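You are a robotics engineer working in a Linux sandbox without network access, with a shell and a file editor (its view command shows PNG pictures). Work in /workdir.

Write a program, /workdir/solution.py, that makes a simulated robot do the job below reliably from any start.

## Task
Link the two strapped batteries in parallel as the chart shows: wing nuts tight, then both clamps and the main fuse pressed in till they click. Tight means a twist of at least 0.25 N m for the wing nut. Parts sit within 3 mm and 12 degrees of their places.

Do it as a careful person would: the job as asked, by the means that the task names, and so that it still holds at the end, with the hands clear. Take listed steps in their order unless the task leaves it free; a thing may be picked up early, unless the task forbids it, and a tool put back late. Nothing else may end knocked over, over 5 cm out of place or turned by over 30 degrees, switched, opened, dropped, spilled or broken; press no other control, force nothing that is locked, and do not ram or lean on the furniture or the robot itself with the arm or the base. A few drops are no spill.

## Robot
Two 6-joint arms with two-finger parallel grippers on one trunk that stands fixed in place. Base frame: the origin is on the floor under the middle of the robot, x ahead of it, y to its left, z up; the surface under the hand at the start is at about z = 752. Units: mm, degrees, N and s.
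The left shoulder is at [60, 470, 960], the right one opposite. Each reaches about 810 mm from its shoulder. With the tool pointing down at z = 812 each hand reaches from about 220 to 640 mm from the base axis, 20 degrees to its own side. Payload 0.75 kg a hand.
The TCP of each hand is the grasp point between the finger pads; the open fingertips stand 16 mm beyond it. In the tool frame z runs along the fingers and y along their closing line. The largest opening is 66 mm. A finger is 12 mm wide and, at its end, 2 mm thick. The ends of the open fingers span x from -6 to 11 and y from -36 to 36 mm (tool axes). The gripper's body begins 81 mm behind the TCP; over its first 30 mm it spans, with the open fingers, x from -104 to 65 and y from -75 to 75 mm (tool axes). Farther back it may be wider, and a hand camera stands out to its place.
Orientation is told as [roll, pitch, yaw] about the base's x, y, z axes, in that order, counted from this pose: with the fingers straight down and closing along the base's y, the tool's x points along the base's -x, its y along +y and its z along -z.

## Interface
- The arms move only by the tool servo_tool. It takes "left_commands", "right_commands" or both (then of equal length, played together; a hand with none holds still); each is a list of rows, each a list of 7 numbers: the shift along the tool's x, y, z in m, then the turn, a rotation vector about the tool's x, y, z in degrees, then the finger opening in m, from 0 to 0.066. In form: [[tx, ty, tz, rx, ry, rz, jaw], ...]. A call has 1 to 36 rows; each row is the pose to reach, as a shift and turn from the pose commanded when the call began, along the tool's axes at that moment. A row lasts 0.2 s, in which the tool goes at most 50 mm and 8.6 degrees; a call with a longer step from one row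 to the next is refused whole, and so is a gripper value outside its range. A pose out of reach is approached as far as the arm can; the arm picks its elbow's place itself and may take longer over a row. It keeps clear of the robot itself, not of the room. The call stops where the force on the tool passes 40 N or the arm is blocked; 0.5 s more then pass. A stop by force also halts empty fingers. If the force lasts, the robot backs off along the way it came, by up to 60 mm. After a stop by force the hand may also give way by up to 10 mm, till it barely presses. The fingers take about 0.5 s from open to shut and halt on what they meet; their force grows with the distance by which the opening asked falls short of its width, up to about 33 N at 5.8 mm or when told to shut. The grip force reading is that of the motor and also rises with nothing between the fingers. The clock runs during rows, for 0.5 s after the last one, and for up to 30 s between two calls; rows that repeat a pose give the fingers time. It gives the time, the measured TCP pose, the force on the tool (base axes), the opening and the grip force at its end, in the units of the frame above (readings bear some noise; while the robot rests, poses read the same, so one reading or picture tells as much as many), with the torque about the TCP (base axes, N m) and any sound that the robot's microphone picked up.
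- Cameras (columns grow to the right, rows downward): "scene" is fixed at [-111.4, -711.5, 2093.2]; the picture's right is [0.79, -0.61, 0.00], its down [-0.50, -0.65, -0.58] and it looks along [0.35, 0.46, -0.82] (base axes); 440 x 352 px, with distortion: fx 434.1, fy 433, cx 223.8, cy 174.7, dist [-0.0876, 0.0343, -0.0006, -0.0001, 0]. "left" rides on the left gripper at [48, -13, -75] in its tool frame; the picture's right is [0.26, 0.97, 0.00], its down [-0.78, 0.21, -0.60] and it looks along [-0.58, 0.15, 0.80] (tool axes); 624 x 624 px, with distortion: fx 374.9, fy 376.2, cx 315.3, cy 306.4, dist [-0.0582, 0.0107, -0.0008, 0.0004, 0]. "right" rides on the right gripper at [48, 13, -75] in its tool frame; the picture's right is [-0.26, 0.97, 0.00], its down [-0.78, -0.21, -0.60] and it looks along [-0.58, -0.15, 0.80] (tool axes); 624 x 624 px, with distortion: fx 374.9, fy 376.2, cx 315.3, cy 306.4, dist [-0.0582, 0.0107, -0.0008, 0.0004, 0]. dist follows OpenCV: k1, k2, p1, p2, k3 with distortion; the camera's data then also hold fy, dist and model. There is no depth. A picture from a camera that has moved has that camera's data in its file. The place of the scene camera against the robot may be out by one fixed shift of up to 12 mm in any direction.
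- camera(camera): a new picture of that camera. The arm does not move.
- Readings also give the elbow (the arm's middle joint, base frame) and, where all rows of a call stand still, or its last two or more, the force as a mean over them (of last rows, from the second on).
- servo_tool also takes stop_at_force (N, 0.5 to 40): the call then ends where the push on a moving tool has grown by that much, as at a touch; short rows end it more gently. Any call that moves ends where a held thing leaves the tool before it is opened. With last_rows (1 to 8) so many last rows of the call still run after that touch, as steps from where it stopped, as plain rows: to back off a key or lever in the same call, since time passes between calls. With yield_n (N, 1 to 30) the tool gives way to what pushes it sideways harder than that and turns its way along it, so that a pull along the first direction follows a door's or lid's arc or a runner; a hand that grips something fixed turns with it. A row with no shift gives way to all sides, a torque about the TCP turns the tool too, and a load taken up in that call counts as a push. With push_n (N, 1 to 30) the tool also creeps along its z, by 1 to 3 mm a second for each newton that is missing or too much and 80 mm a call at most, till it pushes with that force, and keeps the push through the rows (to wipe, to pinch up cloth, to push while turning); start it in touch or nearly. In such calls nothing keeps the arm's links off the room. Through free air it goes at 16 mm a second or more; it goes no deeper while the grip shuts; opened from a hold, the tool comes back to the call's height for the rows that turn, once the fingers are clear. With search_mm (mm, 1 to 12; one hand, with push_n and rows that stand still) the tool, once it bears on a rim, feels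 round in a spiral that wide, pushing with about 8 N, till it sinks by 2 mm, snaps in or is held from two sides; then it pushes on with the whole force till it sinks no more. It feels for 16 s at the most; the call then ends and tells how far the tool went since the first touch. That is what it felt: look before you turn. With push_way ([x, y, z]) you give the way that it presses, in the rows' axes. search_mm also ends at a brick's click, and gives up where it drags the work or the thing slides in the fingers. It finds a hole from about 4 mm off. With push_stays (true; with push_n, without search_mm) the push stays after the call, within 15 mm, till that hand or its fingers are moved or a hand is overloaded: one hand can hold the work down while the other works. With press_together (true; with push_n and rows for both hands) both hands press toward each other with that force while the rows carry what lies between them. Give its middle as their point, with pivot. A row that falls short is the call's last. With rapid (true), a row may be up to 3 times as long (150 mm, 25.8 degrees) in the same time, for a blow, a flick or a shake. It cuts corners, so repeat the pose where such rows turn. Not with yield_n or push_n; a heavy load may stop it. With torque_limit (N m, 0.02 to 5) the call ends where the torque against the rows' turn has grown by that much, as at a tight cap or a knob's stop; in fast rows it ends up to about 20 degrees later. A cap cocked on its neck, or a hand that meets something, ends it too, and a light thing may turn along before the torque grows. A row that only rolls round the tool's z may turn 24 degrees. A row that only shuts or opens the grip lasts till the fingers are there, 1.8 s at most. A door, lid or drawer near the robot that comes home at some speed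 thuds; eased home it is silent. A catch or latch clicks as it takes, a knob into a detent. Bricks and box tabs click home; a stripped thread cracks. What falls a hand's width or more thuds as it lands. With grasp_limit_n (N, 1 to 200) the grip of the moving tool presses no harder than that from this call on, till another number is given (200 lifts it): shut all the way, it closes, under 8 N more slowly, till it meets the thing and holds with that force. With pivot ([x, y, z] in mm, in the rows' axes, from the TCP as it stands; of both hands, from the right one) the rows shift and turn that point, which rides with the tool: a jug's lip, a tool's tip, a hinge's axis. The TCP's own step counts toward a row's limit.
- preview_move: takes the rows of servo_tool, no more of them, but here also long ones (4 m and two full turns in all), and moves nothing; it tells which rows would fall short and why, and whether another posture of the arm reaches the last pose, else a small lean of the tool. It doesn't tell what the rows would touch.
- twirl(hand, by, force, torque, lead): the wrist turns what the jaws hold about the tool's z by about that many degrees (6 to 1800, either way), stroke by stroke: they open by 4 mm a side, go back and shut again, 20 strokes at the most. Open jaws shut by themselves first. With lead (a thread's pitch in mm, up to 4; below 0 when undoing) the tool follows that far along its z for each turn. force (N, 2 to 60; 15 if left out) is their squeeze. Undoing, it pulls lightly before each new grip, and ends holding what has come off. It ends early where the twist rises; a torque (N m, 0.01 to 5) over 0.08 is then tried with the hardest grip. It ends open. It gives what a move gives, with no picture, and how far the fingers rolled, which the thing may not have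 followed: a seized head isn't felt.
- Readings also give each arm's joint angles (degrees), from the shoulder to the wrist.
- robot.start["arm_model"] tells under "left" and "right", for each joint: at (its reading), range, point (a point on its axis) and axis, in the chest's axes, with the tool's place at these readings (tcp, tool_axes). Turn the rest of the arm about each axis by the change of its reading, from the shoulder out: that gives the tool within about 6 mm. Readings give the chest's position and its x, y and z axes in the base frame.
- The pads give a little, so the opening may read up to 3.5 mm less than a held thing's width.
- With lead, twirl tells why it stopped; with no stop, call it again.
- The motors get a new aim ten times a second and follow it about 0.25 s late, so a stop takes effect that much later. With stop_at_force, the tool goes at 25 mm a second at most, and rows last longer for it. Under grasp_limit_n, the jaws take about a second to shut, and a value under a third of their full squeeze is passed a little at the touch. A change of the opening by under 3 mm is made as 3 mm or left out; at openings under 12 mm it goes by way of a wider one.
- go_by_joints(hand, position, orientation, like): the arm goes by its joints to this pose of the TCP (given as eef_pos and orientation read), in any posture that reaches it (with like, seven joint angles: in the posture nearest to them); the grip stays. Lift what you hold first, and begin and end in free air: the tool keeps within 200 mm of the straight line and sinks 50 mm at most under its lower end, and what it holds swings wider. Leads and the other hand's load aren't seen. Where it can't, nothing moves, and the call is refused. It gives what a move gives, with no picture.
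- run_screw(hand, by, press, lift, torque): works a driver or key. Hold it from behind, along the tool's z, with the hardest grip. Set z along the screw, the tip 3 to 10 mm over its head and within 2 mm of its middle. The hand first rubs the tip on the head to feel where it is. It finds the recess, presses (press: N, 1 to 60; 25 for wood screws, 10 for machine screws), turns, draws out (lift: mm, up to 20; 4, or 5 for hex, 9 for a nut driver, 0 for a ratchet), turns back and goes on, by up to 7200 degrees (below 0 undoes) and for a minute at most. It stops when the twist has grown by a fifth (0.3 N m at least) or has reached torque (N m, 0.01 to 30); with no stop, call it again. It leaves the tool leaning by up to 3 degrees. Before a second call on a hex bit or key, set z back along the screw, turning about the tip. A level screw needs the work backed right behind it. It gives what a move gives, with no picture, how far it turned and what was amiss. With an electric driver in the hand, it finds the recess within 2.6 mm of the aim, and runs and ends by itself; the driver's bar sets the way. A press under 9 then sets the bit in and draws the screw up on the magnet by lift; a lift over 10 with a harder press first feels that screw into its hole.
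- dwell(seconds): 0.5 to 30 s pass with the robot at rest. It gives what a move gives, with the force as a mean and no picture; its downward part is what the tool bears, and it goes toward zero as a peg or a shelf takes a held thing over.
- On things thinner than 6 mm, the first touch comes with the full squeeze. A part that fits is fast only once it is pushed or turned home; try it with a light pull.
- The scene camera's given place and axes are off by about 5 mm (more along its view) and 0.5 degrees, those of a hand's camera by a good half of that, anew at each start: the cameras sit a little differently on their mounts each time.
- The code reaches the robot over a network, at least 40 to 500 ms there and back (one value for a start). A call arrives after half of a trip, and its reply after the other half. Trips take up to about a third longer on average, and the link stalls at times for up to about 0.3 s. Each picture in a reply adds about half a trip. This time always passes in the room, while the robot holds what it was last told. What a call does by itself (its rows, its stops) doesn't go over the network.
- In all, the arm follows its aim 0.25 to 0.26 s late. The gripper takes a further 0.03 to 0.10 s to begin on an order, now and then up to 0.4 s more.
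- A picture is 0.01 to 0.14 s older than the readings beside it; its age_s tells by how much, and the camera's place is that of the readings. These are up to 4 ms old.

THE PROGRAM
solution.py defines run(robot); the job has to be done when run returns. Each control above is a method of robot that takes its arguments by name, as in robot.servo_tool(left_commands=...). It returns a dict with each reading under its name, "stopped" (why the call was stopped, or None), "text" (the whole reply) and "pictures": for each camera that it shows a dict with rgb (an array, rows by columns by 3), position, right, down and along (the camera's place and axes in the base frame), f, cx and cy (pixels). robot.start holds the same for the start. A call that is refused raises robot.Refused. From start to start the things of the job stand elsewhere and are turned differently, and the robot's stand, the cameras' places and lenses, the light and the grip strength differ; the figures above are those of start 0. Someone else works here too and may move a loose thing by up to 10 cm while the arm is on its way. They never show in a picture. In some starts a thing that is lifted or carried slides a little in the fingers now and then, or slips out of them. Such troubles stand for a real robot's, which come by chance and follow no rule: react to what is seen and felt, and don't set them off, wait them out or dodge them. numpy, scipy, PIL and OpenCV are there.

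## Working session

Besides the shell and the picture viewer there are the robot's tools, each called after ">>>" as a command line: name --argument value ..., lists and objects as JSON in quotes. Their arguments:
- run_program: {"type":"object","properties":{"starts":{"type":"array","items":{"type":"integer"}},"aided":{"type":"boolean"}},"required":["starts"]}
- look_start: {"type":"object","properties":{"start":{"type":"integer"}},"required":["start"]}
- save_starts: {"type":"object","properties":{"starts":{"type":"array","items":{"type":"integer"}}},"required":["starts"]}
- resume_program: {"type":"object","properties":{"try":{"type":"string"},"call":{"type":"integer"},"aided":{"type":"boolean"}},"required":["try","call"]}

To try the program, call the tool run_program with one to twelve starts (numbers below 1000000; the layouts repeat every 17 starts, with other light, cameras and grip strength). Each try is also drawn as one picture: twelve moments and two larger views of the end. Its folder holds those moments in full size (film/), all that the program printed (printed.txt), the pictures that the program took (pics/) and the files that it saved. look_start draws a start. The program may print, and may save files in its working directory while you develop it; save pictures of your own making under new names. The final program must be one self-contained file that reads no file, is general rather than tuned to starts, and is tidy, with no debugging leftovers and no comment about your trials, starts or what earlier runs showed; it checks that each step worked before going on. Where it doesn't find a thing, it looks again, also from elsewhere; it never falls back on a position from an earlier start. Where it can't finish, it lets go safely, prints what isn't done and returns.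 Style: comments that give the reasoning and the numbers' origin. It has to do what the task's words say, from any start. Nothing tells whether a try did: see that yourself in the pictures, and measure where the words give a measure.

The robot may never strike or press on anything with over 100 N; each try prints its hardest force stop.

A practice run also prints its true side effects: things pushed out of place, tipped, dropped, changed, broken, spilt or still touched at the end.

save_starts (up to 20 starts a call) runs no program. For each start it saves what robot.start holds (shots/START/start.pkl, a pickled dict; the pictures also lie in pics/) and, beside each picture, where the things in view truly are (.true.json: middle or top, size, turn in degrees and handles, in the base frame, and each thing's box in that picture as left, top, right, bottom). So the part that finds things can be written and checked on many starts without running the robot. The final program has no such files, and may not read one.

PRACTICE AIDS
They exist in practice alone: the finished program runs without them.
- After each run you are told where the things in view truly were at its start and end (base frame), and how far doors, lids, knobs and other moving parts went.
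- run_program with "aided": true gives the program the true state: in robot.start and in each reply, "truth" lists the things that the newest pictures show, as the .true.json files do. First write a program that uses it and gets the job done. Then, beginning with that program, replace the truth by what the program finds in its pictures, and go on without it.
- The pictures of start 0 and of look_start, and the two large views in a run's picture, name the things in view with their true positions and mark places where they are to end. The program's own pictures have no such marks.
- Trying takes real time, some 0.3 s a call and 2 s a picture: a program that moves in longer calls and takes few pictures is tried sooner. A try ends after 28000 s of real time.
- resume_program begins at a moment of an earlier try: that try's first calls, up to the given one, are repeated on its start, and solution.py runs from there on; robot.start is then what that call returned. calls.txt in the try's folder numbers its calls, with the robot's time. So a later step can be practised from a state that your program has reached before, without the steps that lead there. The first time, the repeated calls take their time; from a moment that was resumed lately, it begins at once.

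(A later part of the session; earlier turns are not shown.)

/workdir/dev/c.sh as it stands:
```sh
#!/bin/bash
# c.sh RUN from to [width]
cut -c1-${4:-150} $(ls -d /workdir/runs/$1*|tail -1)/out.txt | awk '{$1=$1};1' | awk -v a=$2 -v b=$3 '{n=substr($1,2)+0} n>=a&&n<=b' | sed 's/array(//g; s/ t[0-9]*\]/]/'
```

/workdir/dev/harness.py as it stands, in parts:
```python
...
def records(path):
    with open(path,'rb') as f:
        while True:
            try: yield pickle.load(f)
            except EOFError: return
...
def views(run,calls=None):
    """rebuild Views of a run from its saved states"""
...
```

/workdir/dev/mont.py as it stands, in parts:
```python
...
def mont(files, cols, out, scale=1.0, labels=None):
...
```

```bash
cd /workdir/dev; cat > t27.py <<'E'
from harness import *
run=sorted(glob.glob(f'/workdir/runs/{sys.argv[1]}*'))[0];h=sys.argv[2]
S=set()
for x in sys.argv[3:]: S|=set(range(int(x.split('-')[0]),int(x.split('-')[-1])+1))
for n,name,a,r in records(run+'/log2.pkl'):
    if n in S and name not in('camera','dwell'):
        print(n,name[:5],len(a.get(h+'_commands',[])),np.round(r[h+'_eef_pos']).astype(int),np.round(r[h+'_orientation']).astype(int),np.round(np.delete(r[h+'_joint angles'],2)).astype(int),r[h+'_gripper_width'],(r['stopped'] or '')[:30],'OOR' if 'out of reach' in r['text'] else '')
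E
python t27.py 052_start130 left 416-446; grep -h "out of reach" ../runs/052*/out.txt | sed 's/.*(row [0-9]*: //; s/; short.*//' | sort | uniq -c; grep -h "Trouble" ../runs/052*/out.txt | sed 's/.*: the/the/' | cut -c1-60| sort | uniq -c | sort -rn | head -20
```

```text
416 servo 1 [351 169 762] [   0  -30 -135] [  32   38  101   37   55 -128] 16.0  
417 servo 3 [351 171 784] [   0  -31 -135] [  32   35  101   36   58 -127] 16.0  
420 servo 7 [437 241 802] [  0 -31 -90] [  19   28  109   47   41 -107] 15.8  
423 servo 5 [436 243 766] [  0 -30 -90] [  18   34  109   50   39 -112] 15.8  
424 servo 10 [438 242 761] [  0 -31 -90] [  18   35  109   52   38 -114] 15.8  
425 servo 1 [438 242 761] [  0 -31 -90] [  18   35  109   52   38 -114] 15.8  
426 servo 1 [438 242 761] [  0 -31 -90] [  18   35  109   52   38 -114] 15.8  
427 servo 1 [438 242 761] [  0 -31 -90] [  18   35  109   52   38 -113] 15.8  
428 servo 1 [438 242 760] [  0 -31 -90] [  18   35  109   52   38 -113] 29.4  
429 servo 5 [436 246 803] [  0 -31 -90] [  18   28  110   46   42 -107] 29.8  
430 servo 14 [ 339  334 1044] [-2 15 -1] [22  0 95  7 99 21] 65.7  
433 servo 3 [ 397  256 1031] [-2 16 -1] [ 28  17  75   9 102  28] 65.7  
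436 servo 34 [ 415  259 1016] [ -29  -28 -128] [  23   36   54   20  126 -106] 47.9  OOR
437 servo 1 [ 415  259 1016] [ -29  -28 -128] [  23   36   54   20  126 -106] 61.7  
438 servo 5 [ 415  259 1016] [ -29  -28 -128] [  23   36   53   20  126 -106] 61.7  OOR
439 servo 5 [ 415  259 1016] [ -29  -28 -128] [  23   36   53   20  126 -106] 61.7  OOR
440 servo 5 [ 415  259 1018] [ -29  -28 -128] [  23   36   54   20  126 -105] 61.7  OOR
441 servo 5 [ 414  259 1019] [ -29  -28 -127] [  23   36   54   20  126 -105] 61.7  OOR
442 servo 19 [ 328  428 1075] [-2 -1  0] [  8 -18 105   2  91   7] 61.7  
443 servo 15 [579  43 994] [ -1 -46 -39] [39 38 58  2 39 -1] 65.7  
446 servo 13 [ 337  331 1044] [-1 16  0] [22  0 95  7 99 22] 65.7  
      6 joint 4, 6 at its end (1 is at the shoulder)
     35 joint 5 at its end (1 is at the shoulder)
      4 joint 6 at its end (1 is at the shoulder)
      3 the arm can't take that pose from this posture
     15 the arm is stretched
      4 the arm would meet the robot's body
     45 the right arm was stopped: held thing left the tool (injecte
     43 the left arm was stopped: held thing left the tool (injected
     43 the fallen nut was not picked up.
     24 the fuse was not picked up.
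     16 the black lug was not picked up.
     13 the black clamp was not picked up.
     10 the red lug was not picked up.
     10 the left arm fell short of a pose.
      3 the red lug slipped out.
      2 the black clamp would not go onto its seat.
      1 the fuse did not click.
      1 the force on the tool passed its limit at 62 N (the readings
      1 the black lug swung round in the fingers.
      1 the black lug slipped out.
      1 the black clamp was not seen on its post.
```

```bash
cd /workdir; for r in "120 76 150" "121 72 150" "120 391 470" "122 183 260" "132 208 290"; do set -- $r; echo "## $1"; dev/c.sh 052_start$1 $2 $3 150 | grep -v "\] \.\|==\|Trouble" | grep -v "lug \[(0.[0-2]\|lug \[\]\|lug \[(-\|lug \[(0.3" | head -9; done; cd dev; python - <<'E'
from harness import *
ims=[]
for run,a,b in(('052_start120',76,125),('052_start121',72,120),('052_start120',391,440),('052_start122',183,232),('052_start132',208,257)):
    V=[v for v in views(run,range(a,b))]
    print(run,[v.n for v in V])
    for v in V[8:12]: ims.append(cv2.rotate((255*(v.rgb[...,::-1]/255.)**.75).astype(np.uint8),cv2.ROTATE_180))
mont(ims,4,'/workdir/view/a.png',.5)
E
```

```text
## 120
[76] DROP red ring at [-146.0, -70.0, 996.0] -> [(-124, 71, 930, -126.0, 13), (-149, -89, 938, 109.0, 15)]
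[82] ring on 0.62 66.71 [-3.1 -3.42 6.04] 0.0
[86] ring on 0.31 36.3 [ 0.15 -0.51 -1.54] 0.81
[114] scan red lug [(0.81, [361., 119.])), (0.28, [431., 114.])), (0.26, [432., 118.]))]
[144] scan red lug [(0.82, [361., 119.])), (0.3, [429., -69.])), (0.26, [432., 113.]))]
## 121
[72] DROP red ring at [-73.0, -135.0, 1073.0] -> [(-50, -19, 927, -121.0, 1), (-61, -182, 927, 114.0, 1)]
[78] ring on 0.31 36.95 [ 0.57 0.27 -2.22] 0.78
[82] ring on 0.25 28.3 [-0.64 0.31 -0.41] 0.81
[89] scan red lug [(0.59, [ 564., -578.])), (0.3, [ 579., -571.])), (0.12, [ 652., -414.]))]
[98] scan red lug [(0.68, [ 649., -579.])), (0.28, [ 563., -568.])), (0.2, [ 637., -401.]))]
[101] again red lug 0.3 35 [-3.1 4.9 -1.4 -0.5 -0.3 -0.5]
[107] scan red lug [(0.82, [408., -80.])), (0.39, [413., -84.])), (0.36, [ 420., -187.]))]
[113] scan red lug [(0.84, [408., -82.])), (0.35, [421., 11.])), (0.33, [ 421., -170.]))]
[122] scan red lug [(0.6, [ 570., -581.])), (0.52, [ 571., -572.])), (0.51, [ 572., -571.]))]
## 120
[391] DROP black ring at [110.0, 96.0, 1032.0] -> [(90, 99, 929, -71.0, 2), (66, -62, 926, 54.0, 0)]
[397] ring on 0.34 40.53 [-0.77 0.47 -0.76] 0.81
[401] ring on 0.41 47.81 [-0.06 -0.48 5.64] 0.81
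[408] scan black lug [(0.47, [684., 413.])), (0.4, [484., 457.])), (0.24, [508., 342.]))]
[411] scan black lug [(0.55, [642., 281.])), (0.31, [518., 338.])), (0.3, [498., 351.]))]
[423] scan black lug [(0.45, [528., -53.])), (0.43, [525., -50.])), (0.26, [580., 18.]))]
[441] scan black lug [(0.52, [641., 281.])), (0.27, [533., 334.])), (0.27, [596., 522.]))]
[462] scan black lug [(0.47, [526., -51.])), (0.2, [ 523., -158.])), (0.12, [572., 10.]))]
[468] ring on 0.34 40.15 [-0.89 0.5 -0.78] 0.81
## 122
[183] DROP black ring at [73.0, 98.0, 1056.0] -> [(51, 93, 935, -66.0, 18), (47, -71, 936, 63.0, 18)]
[189] ring on 0.43 36.34 [ 0.19 -0.45 -1.22] 0.81
[193] ring on 0.31 36.9 [-0.72 -0.13 -0.96] 0.81
[215] scan black lug [(0.4, [ 570., -204.])), (0.34, [ 531., -103.])), (0.3, [ 529., -187.]))]
[233] scan black lug [(0.45, [721., 743.])), (0.39, [485., 311.])), (0.28, [559., 414.]))]
[236] scan black lug [(0.61, [645., 235.])), (0.31, [609., 396.])), (0.23, [607., 420.]))]
[245] scan black lug [(0.43, [ 530., -183.])), (0.37, [ 533., -105.])), (0.37, [ 567., -203.]))]
[260] ring on 0.42 39.8 [-0.47 0.66 -2.26] 0.81
## 132
[208] DROP black ring at [50.0, 143.0, 1071.0] -> [(51, 172, 927, -79.0, 4), (5, 15, 941, 46.0, 5)]
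[214] ring on 0.36 39.76 [ 1.8 -0.64 8.45] 0.81
[218] ring on 0.34 38.72 [1.27 1.09 8.03] 0.81
[228] scan black lug [(0.54, [539., 339.])), (0.35, [697., 812.])), (0.26, [616., 560.]))]
[234] scan black lug [(0.46, [684., 454.])), (0.33, [614., 324.])), (0.23, [533., 530.]))]
[252] scan black lug [(0.42, [694., 448.])), (0.34, [492., 417.])), (0.29, [538., 345.]))]
[255] scan black lug [(0.42, [611., 325.])), (0.37, [518., 354.])), (0.33, [538., 340.]))]
[264] scan black lug [(0.46, [707., 419.])), (0.42, [682., 452.])), (0.25, [554., 338.]))]
[267] scan black lug [(0.47, [603., 326.])), (0.29, [485., 430.])), (0.26, [701., 472.]))]
052_start120 [82, 86, 90, 93, 96, 99, 102, 105, 108, 111, 114, 117, 120, 123]
052_start121 [78, 82, 86, 89, 92, 95, 98, 101, 104, 107, 110, 113, 116, 119]
052_start120 [397, 401, 405, 408, 411, 414, 417, 420, 423, 426, 429, 432, 435, 438]
052_start122 [189, 193, 197, 200, 203, 206, 209, 212, 215, 218, 221, 224, 227, 230]
052_start132 [214, 218, 222, 225, 228, 231, 234, 237, 240, 243, 246, 249, 252, 255]
```

View /workdir/view/a.png

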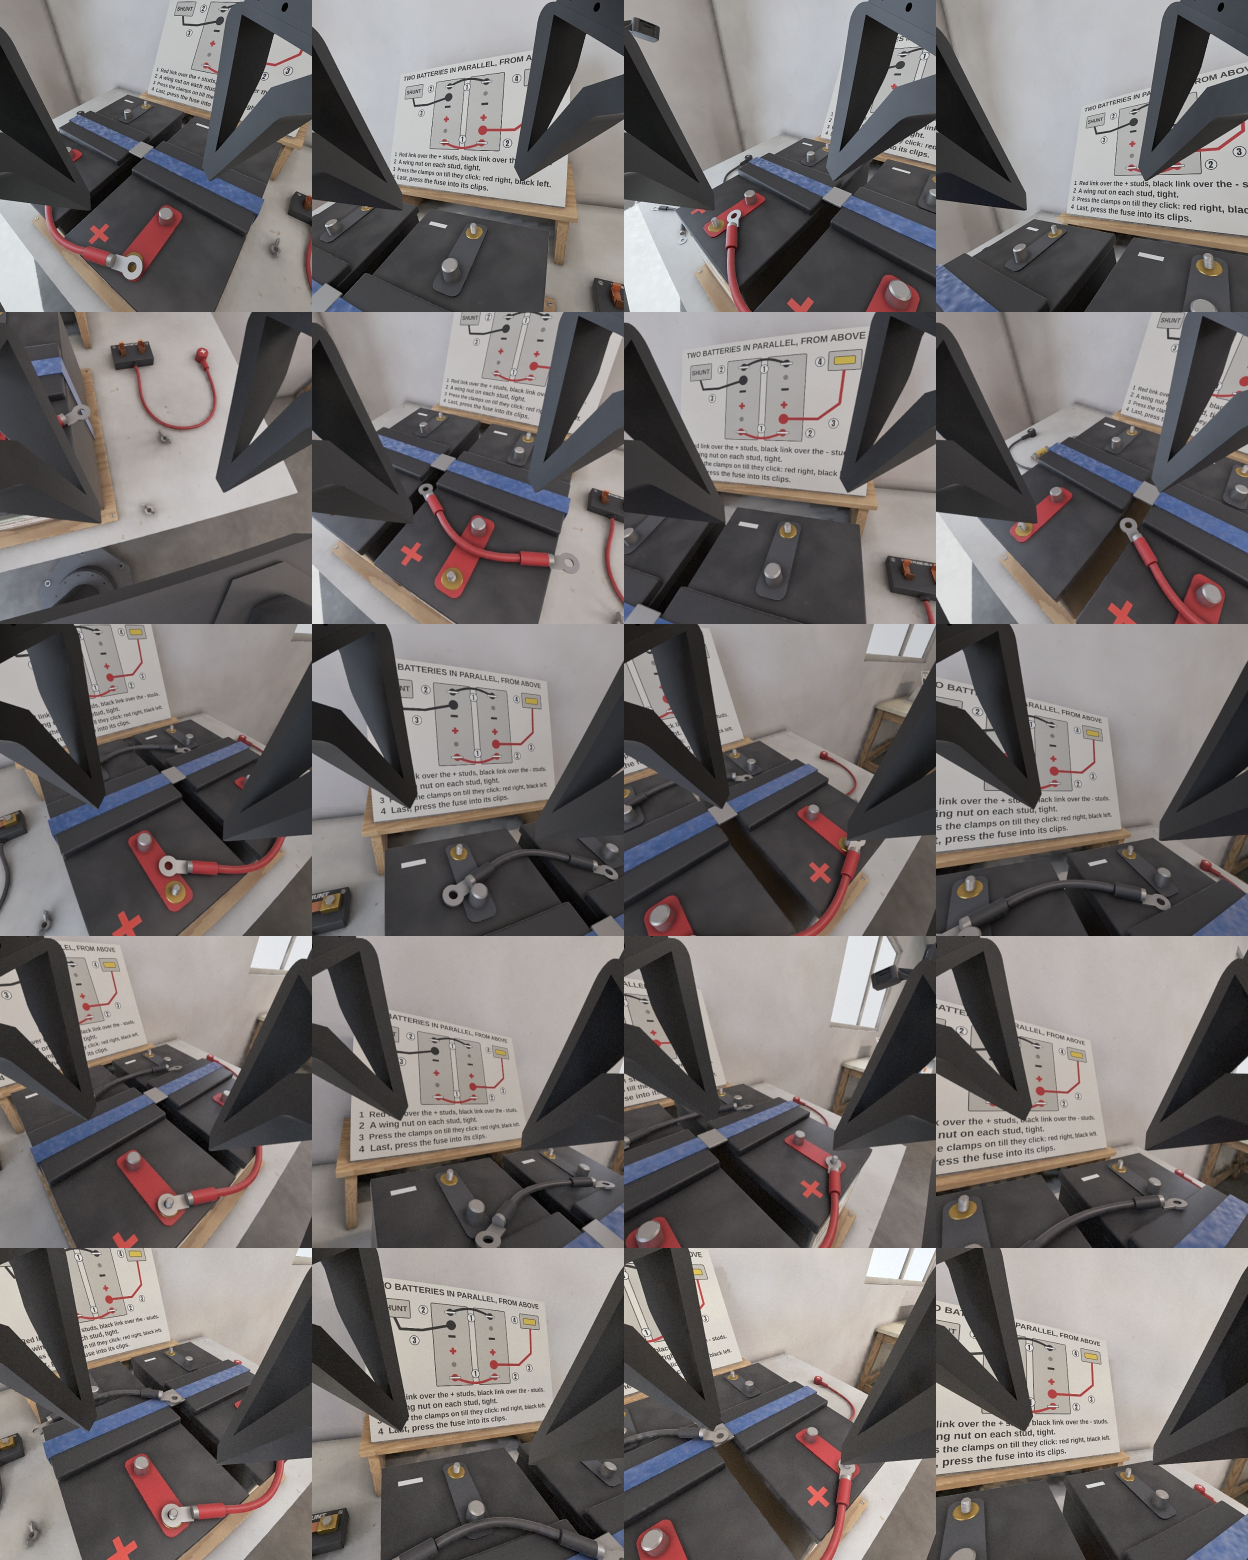

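```bash
cd /workdir; wc -l src/*; ls dev
```

```text
   158 src/p1_geom.py
   295 src/p2_vision.py
   163 src/p3_models.py
   250 src/p4_calib.py
   247 src/p5_motion.py
   445 src/p6_job.py
   166 src/p7_links.py
   286 src/p8_nuts.py
   185 src/p9_job.py
  2195 total
__pycache__
all.py
ba.py
banks.pkl
banks.py
base0.py
build.py
c.sh
cam0.py
drop.py
drops.py
e1.py
e10.py
e11.py
e12.py
e13.py
e14.py
e15.py
e16.py
e17.py
e18.py
e19.py
e2.py
e20.py
e21.py
e22.py
e23.py
e24.py
e25.py
e26.py
e27.py
e28.py
e29.py
e3.py
e30.py
e4.py
e5.py
e6.py
e7.py
e8.py
e9.py
e_tmp.py
ed.py
fit1.py
fr.py
fr2.py
fr3.py
fr4.py
fr5.py
fr6.py
g_batt.pkl
g_batt.py
g_fing.py
g_parts.py
g_parts2.py
harness.py
jl.py
kin0.py
layouts.py
lib.py
mont.py
moved.py
o.sh
ortho.py
s.sh
sfm.py
show.py
src_046
src_048
src_050
t10.py
t11.py
t12.py
t13.py
t14.py
t15.py
t16.py
t17.py
t18.py
t19.py
t2.py
t20.py
t21.py
t22.py
t23.py
t24.py
t25.py
t26.py
t27.py
t3.py
t4.py
t5.py
t6.py
t7.py
t8.py
t9.py
t_first.py
tl.py
use.sh
wrench.py
x.py
```

```bash
cd /workdir; cat src/p5*
```

```text
# ------------------------------------------------------------------ moving the arms

class Trouble(Exception):
    """A step didn't work out."""


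def read_pose(reply, hand):
    rotation = Rotation.from_euler("xyz", reply[hand + "_orientation"], degrees=True).as_matrix()
    return pose(reply[hand + "_eef_pos"], rotation @ DOWN)


def between(start, end, fraction):
    return nudged(start, fraction * change_to(start, end))


def interpolated(start, end, shift, spin):
    """Poses from after start up to end, in equal steps of at most shift mm and spin degrees."""
    change = change_to(start, end)
    count = int(np.ceil(max(1, norm(change[:3]) / shift, norm(change[3:]) / spin) - 1e-6))
    return [between(start, end, k / count) for k in range(1, count + 1)]


# The joints are springs with dry friction. Each comes to rest short of its command by its dead band
# and sags under the weight beyond it; both were fitted to the readings of small free moves (degrees).
DEAD_BAND = np.array([0.38, 0.68, 0.34, 0.12, 0.06, 0.3])
STIFFNESS = np.array([1.4, 8.2, 8.2, 1.4, 1.4, 0.4])    # N m a degree, from pushes against fixed things
FINGERTIP = np.array([5.0, 0.0, FINGER_TIP_Z])


def sag(joints):
    q = np.radians(joints)
    upper, lower = _about_y(q[1]), _about_y(q[1] + q[2])
    hand = 0.085 * (lower @ _about_z(q[3]) @ _about_y(q[4]))[:, 2]
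    fore = 0.45 * lower[0, 2] + hand[0]
    roll = np.cross(lower[:, 2], hand)[2]
    pitch = np.cross(lower @ _about_z(q[3]) @ Y, hand)[2]
    return np.array([0, -1.65 * (0.002 * (upper @ UPPER_ARM)[0] + fore), -1.6 * fore, 10 * roll, 10 * pitch, 0])


def dead_band(step):
    """After a fast step the arm's swing carries the first joint over more than half of its dead band."""
    return DEAD_BAND * np.r_[1 - 0.3 * min(abs(step[0]), 2), np.ones(5)]


def by_wrist(hand, tool, joints, point, place):
    """The pose that brings a point of the tool to a place with the two shoulder joints at rest.
    They have the widest dead bands, so small or quick moves are best made without them."""
    level = tool[:3, 1]

    def miss(q):
        moved = forward(hand, np.r_[joints[:2], q])
        return np.r_[at(moved, point) - place, 100 * moved[:3, 0] @ level]
    joints = backward(hand, tool, joints)
    q = joints[2:].copy()
    for _ in range(5):
        now = miss(q)
        slope = np.array([miss(q + step) - now for step in 0.01 * np.eye(4)]).T / 0.01
        q -= np.linalg.solve(slope.T @ slope + 1e-3 * np.eye(4), slope.T @ now)
    return forward(hand, np.r_[joints[:2], q])


# One row: the pose that is wanted (true), the pose that is commanded for it, and the opening.
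Row = namedtuple("Row", "aim command jaw")


class Rig:
    """The robot with its latest readings and its calibration."""

    def __init__(self, robot):
        self.robot = robot
        self.reply = robot.start
        self.snaps = self.pops = 0       # how often something has been heard to snap in, and to come off
        self.calibration = Calibration({
            hand: inv(read_pose(robot.start, hand)) @ camera_pose(robot.start["pictures"][hand]) for hand in HANDS})
        self.left, self.right = Arm(self, "left"), Arm(self, "right")

    def call(self, name, **arguments):
        try:
            self.reply = getattr(self.robot, name)(**arguments)
        except self.robot.Refused as refusal:
            raise Trouble(f"the robot refused a move: {refusal}") from refusal
        self.listen(self.reply)
        return self.reply

    def listen(self, reply):
        sounds = [line for line in reply["text"].splitlines() if "heard" in line]
        self.snaps += any("snap" in line or "click" in line for line in sounds)
        self.pops += any("pop" in line for line in sounds)

    def play(self, paths, free=True, **options):
        """Sends {arm: rows} in calls of up to 36 rows. Gives why it stopped, or None.
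        A free move touches nothing, so that its miss tells where the command really is."""
        length = max(len(rows) for rows in paths.values())
        paths = {arm: rows + rows[-1:] * (length - len(rows)) for arm, rows in paths.items()}
        before = {arm: arm.solve(arm.read) for arm in paths}
        for first in range(0, length, 36):
            parts = {arm: rows[first:first + 36] for arm, rows in paths.items()}
            commands = {arm.hand + "_commands": [arm.numbers(row) for row in rows] for arm, rows in parts.items()}
            stopped = self.call("servo_tool", **commands, **options)["stopped"]
            lost = [arm for arm in paths if stopped or f"{arm.hand} hand out of reach" in self.reply["text"]]
            for arm, rows in parts.items():
                arm.aim, arm.commanded, arm.jaw = rows[-1]
            if lost:
                break
        for arm, rows in paths.items():
            if arm in lost:
                arm.lose_track()
            elif free and arm.force[2] < 7:             # friction alone reads up to 5 N upward
                arm.keep_track(before[arm], rows[:first + 36])
        return stopped


class Arm:
    """One arm. Poses are true ones (calibrated), apart from read and commanded, which are the motors'."""

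    def __init__(self, rig, hand):
        self.rig, self.hand, self.side = rig, hand, SIDE[hand]
        self.jaw = min(self.opening, 66.0)
        self.lose_track()
        self.commanded[:3, :3] = DOWN           # the arms begin with the fingers told to point straight down

    @property
    def read(self):
        return read_pose(self.rig.reply, self.hand)

    @property
    def joints(self):
        return np.delete(np.array(self.rig.reply[self.hand + "_joint angles"], float), 2)

    @property
    def opening(self):
        return self.rig.reply[self.hand + "_gripper_width"]

    @property
    def force(self):
        return np.array(self.rig.reply[self.hand + "_contact_force"], float)

    @property
    def torque(self):
        return np.array(self.rig.reply[self.hand + "_ft_torque"], float)

    @property
    def tool(self):
        return self.rig.calibration.true_tool(self.hand, self.read, self.joints)

    @property
    def last(self):
        return Row(self.aim, self.commanded, self.jaw)

    def solve(self, tool):
        return backward(self.hand, tool, self.joints)

    def look(self):
        # The soft arm swings on after a move, and a picture is older than the pose that comes with it.
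        self.rig.call("dwell", seconds=0.5)
        reply = self.rig.robot.camera(camera=self.hand)
        self.rig.listen(reply)
        return View(reply["pictures"][self.hand], self.rig.calibration, self.hand, self.joints, self.opening)

    def numbers(self, row):
        step = inv(self.commanded) @ row.command
        return [float(v) for v in (*step[:3, 3] / 1000, *turn_of(step[:3, :3]), np.clip(row.jaw, 0, 66) / 1000)]

    def rest(self, command, like):
        """Where the joints would come to rest under a command, if they had no friction."""
        joints = backward(self.hand, command, like)
        return joints - sag(joints)

    def lose_track(self):
        """Rows count from the commanded pose, which no reading gives; after a stop it has to be guessed."""
        joints = self.solve(self.read)
        self.aim, self.commanded, self.doubt = self.tool, forward(self.hand, joints + sag(joints)), 1.0

    def keep_track(self, joints, rows):
        """Corrects the guess of the commanded pose by how far the joints ended from where they should."""
        for row in rows:
            rest = self.rest(row.command, joints)
            band = dead_band(rest - joints)
            joints = np.clip(joints, rest - band, rest + band)
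        miss = np.clip(joints - backward(self.hand, self.read, joints), -3 * self.doubt, 3 * self.doubt)
        command = backward(self.hand, self.commanded, joints)
        self.commanded = (forward(self.hand, command - self.doubt * miss) @ inv(forward(self.hand, command))
                          @ self.commanded)
        self.doubt = max(0.4, 0.75 * self.doubt)

    def rows(self, targets, jaw=None, speed=36.0, spin=7.5):
        """Rows from the present aim through these poses, of about speed mm and spin degrees each, led by
        the joints' sag and friction."""
        rows, last = [], self.last
        jaw = last.jaw if jaw is None else jaw
        joints = self.solve(self.read)
        lead = np.clip((self.rest(last.command, joints) - joints) / DEAD_BAND, -1, 1)
        for target in targets:
            for aim in interpolated(last.aim, target, speed, spin):
                step = backward(self.hand, self.rig.calibration.read_tool(self.hand, aim, joints), joints) - joints
                # A step of under 0.1 degrees is lost in the scatter of the friction: the lead changes gradually.
                joints, lead = joints + step, np.clip(lead + step / 0.05, -1, 1)
                command = forward(self.hand, joints + sag(joints) + lead * dead_band(step))
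                rows += [Row(aim, part, jaw) for part in interpolated(last.command, command, 49.0, 8.4)]
                last = rows[-1]
        return rows

    def go(self, *targets, jaw=None, speed=36.0, spin=7.5, **options):
        return self.rig.play({self: self.rows(targets, jaw, speed, spin)}, **options)

    def settle(self, target, point=FINGERTIP, tolerance=0.7, tries=3):
        """Corrects what is left of the miss of a point of the tool after a free move to the target."""
        place = at(target, point)
        for _ in range(tries):
            miss = norm(place - at(self.tool, point))
            if miss < tolerance:
                break
            self.go(target if miss > 3.5 else by_wrist(self.hand, self.tool, self.joints, point, place))
        self.aim = shifted(self.tool, place - at(self.tool, point))

    def grip(self, jaw, **options):
        return self.rig.play({self: [self.last._replace(jaw=jaw)]}, free=False, **options)

    def roll(self, base, start, end, jaw, step=23.5, **options):
        """Turns the last joint alone, between two angles that count from a row."""
        spins = [upright(0 * Z, angle) for angle in np.linspace(start, end, int(abs(end - start) / step) + 2)[1:]]
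        rows = [Row(base.aim @ spin, base.command @ spin, jaw) for spin in spins]
        return self.rig.play({self: rows}, free=False, **options)

    def press(self, force, along=-Z, **options):
        """Presses for two seconds and keeps the pressure."""
        self.rig.play({self: [self.last] * 10}, free=False, push_n=force,
                      push_way=[float(v) for v in along @ self.commanded[:3, :3]], **options)
        self.lose_track()

    def ease(self, axes=(1, 1, 1)):
        """Takes the pressure off along these axes. After a press the command lies centimetres from the hand,
        which would spring there as the fingers open; how far follows from the force and the joints' stiffness."""
        for _ in range(6):
            force, joints = self.force * axes, self.solve(self.read)
            if norm(force) < 3:
                break
            tips = np.array([forward(self.hand, joints + step)[:3, 3] for step in np.r_[np.eye(6), np.zeros((1, 6))]])
            levers = tips[:6] - tips[6]                                     # mm a degree
            shift = (np.degrees(levers) @ force / 1000 / STIFFNESS) @ levers
            # A hand that can't turn is stiffer than this, so each step goes only part of the way.
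            eased = shifted(self.commanded, 0.6 * shift / max(1, norm(shift) / 25))
            self.rig.play({self: [Row(self.aim, eased, self.jaw)]}, free=False)
            note(".", "ease", force, shift, self.force, self.tool[:3, 3])
        self.lose_track()
```

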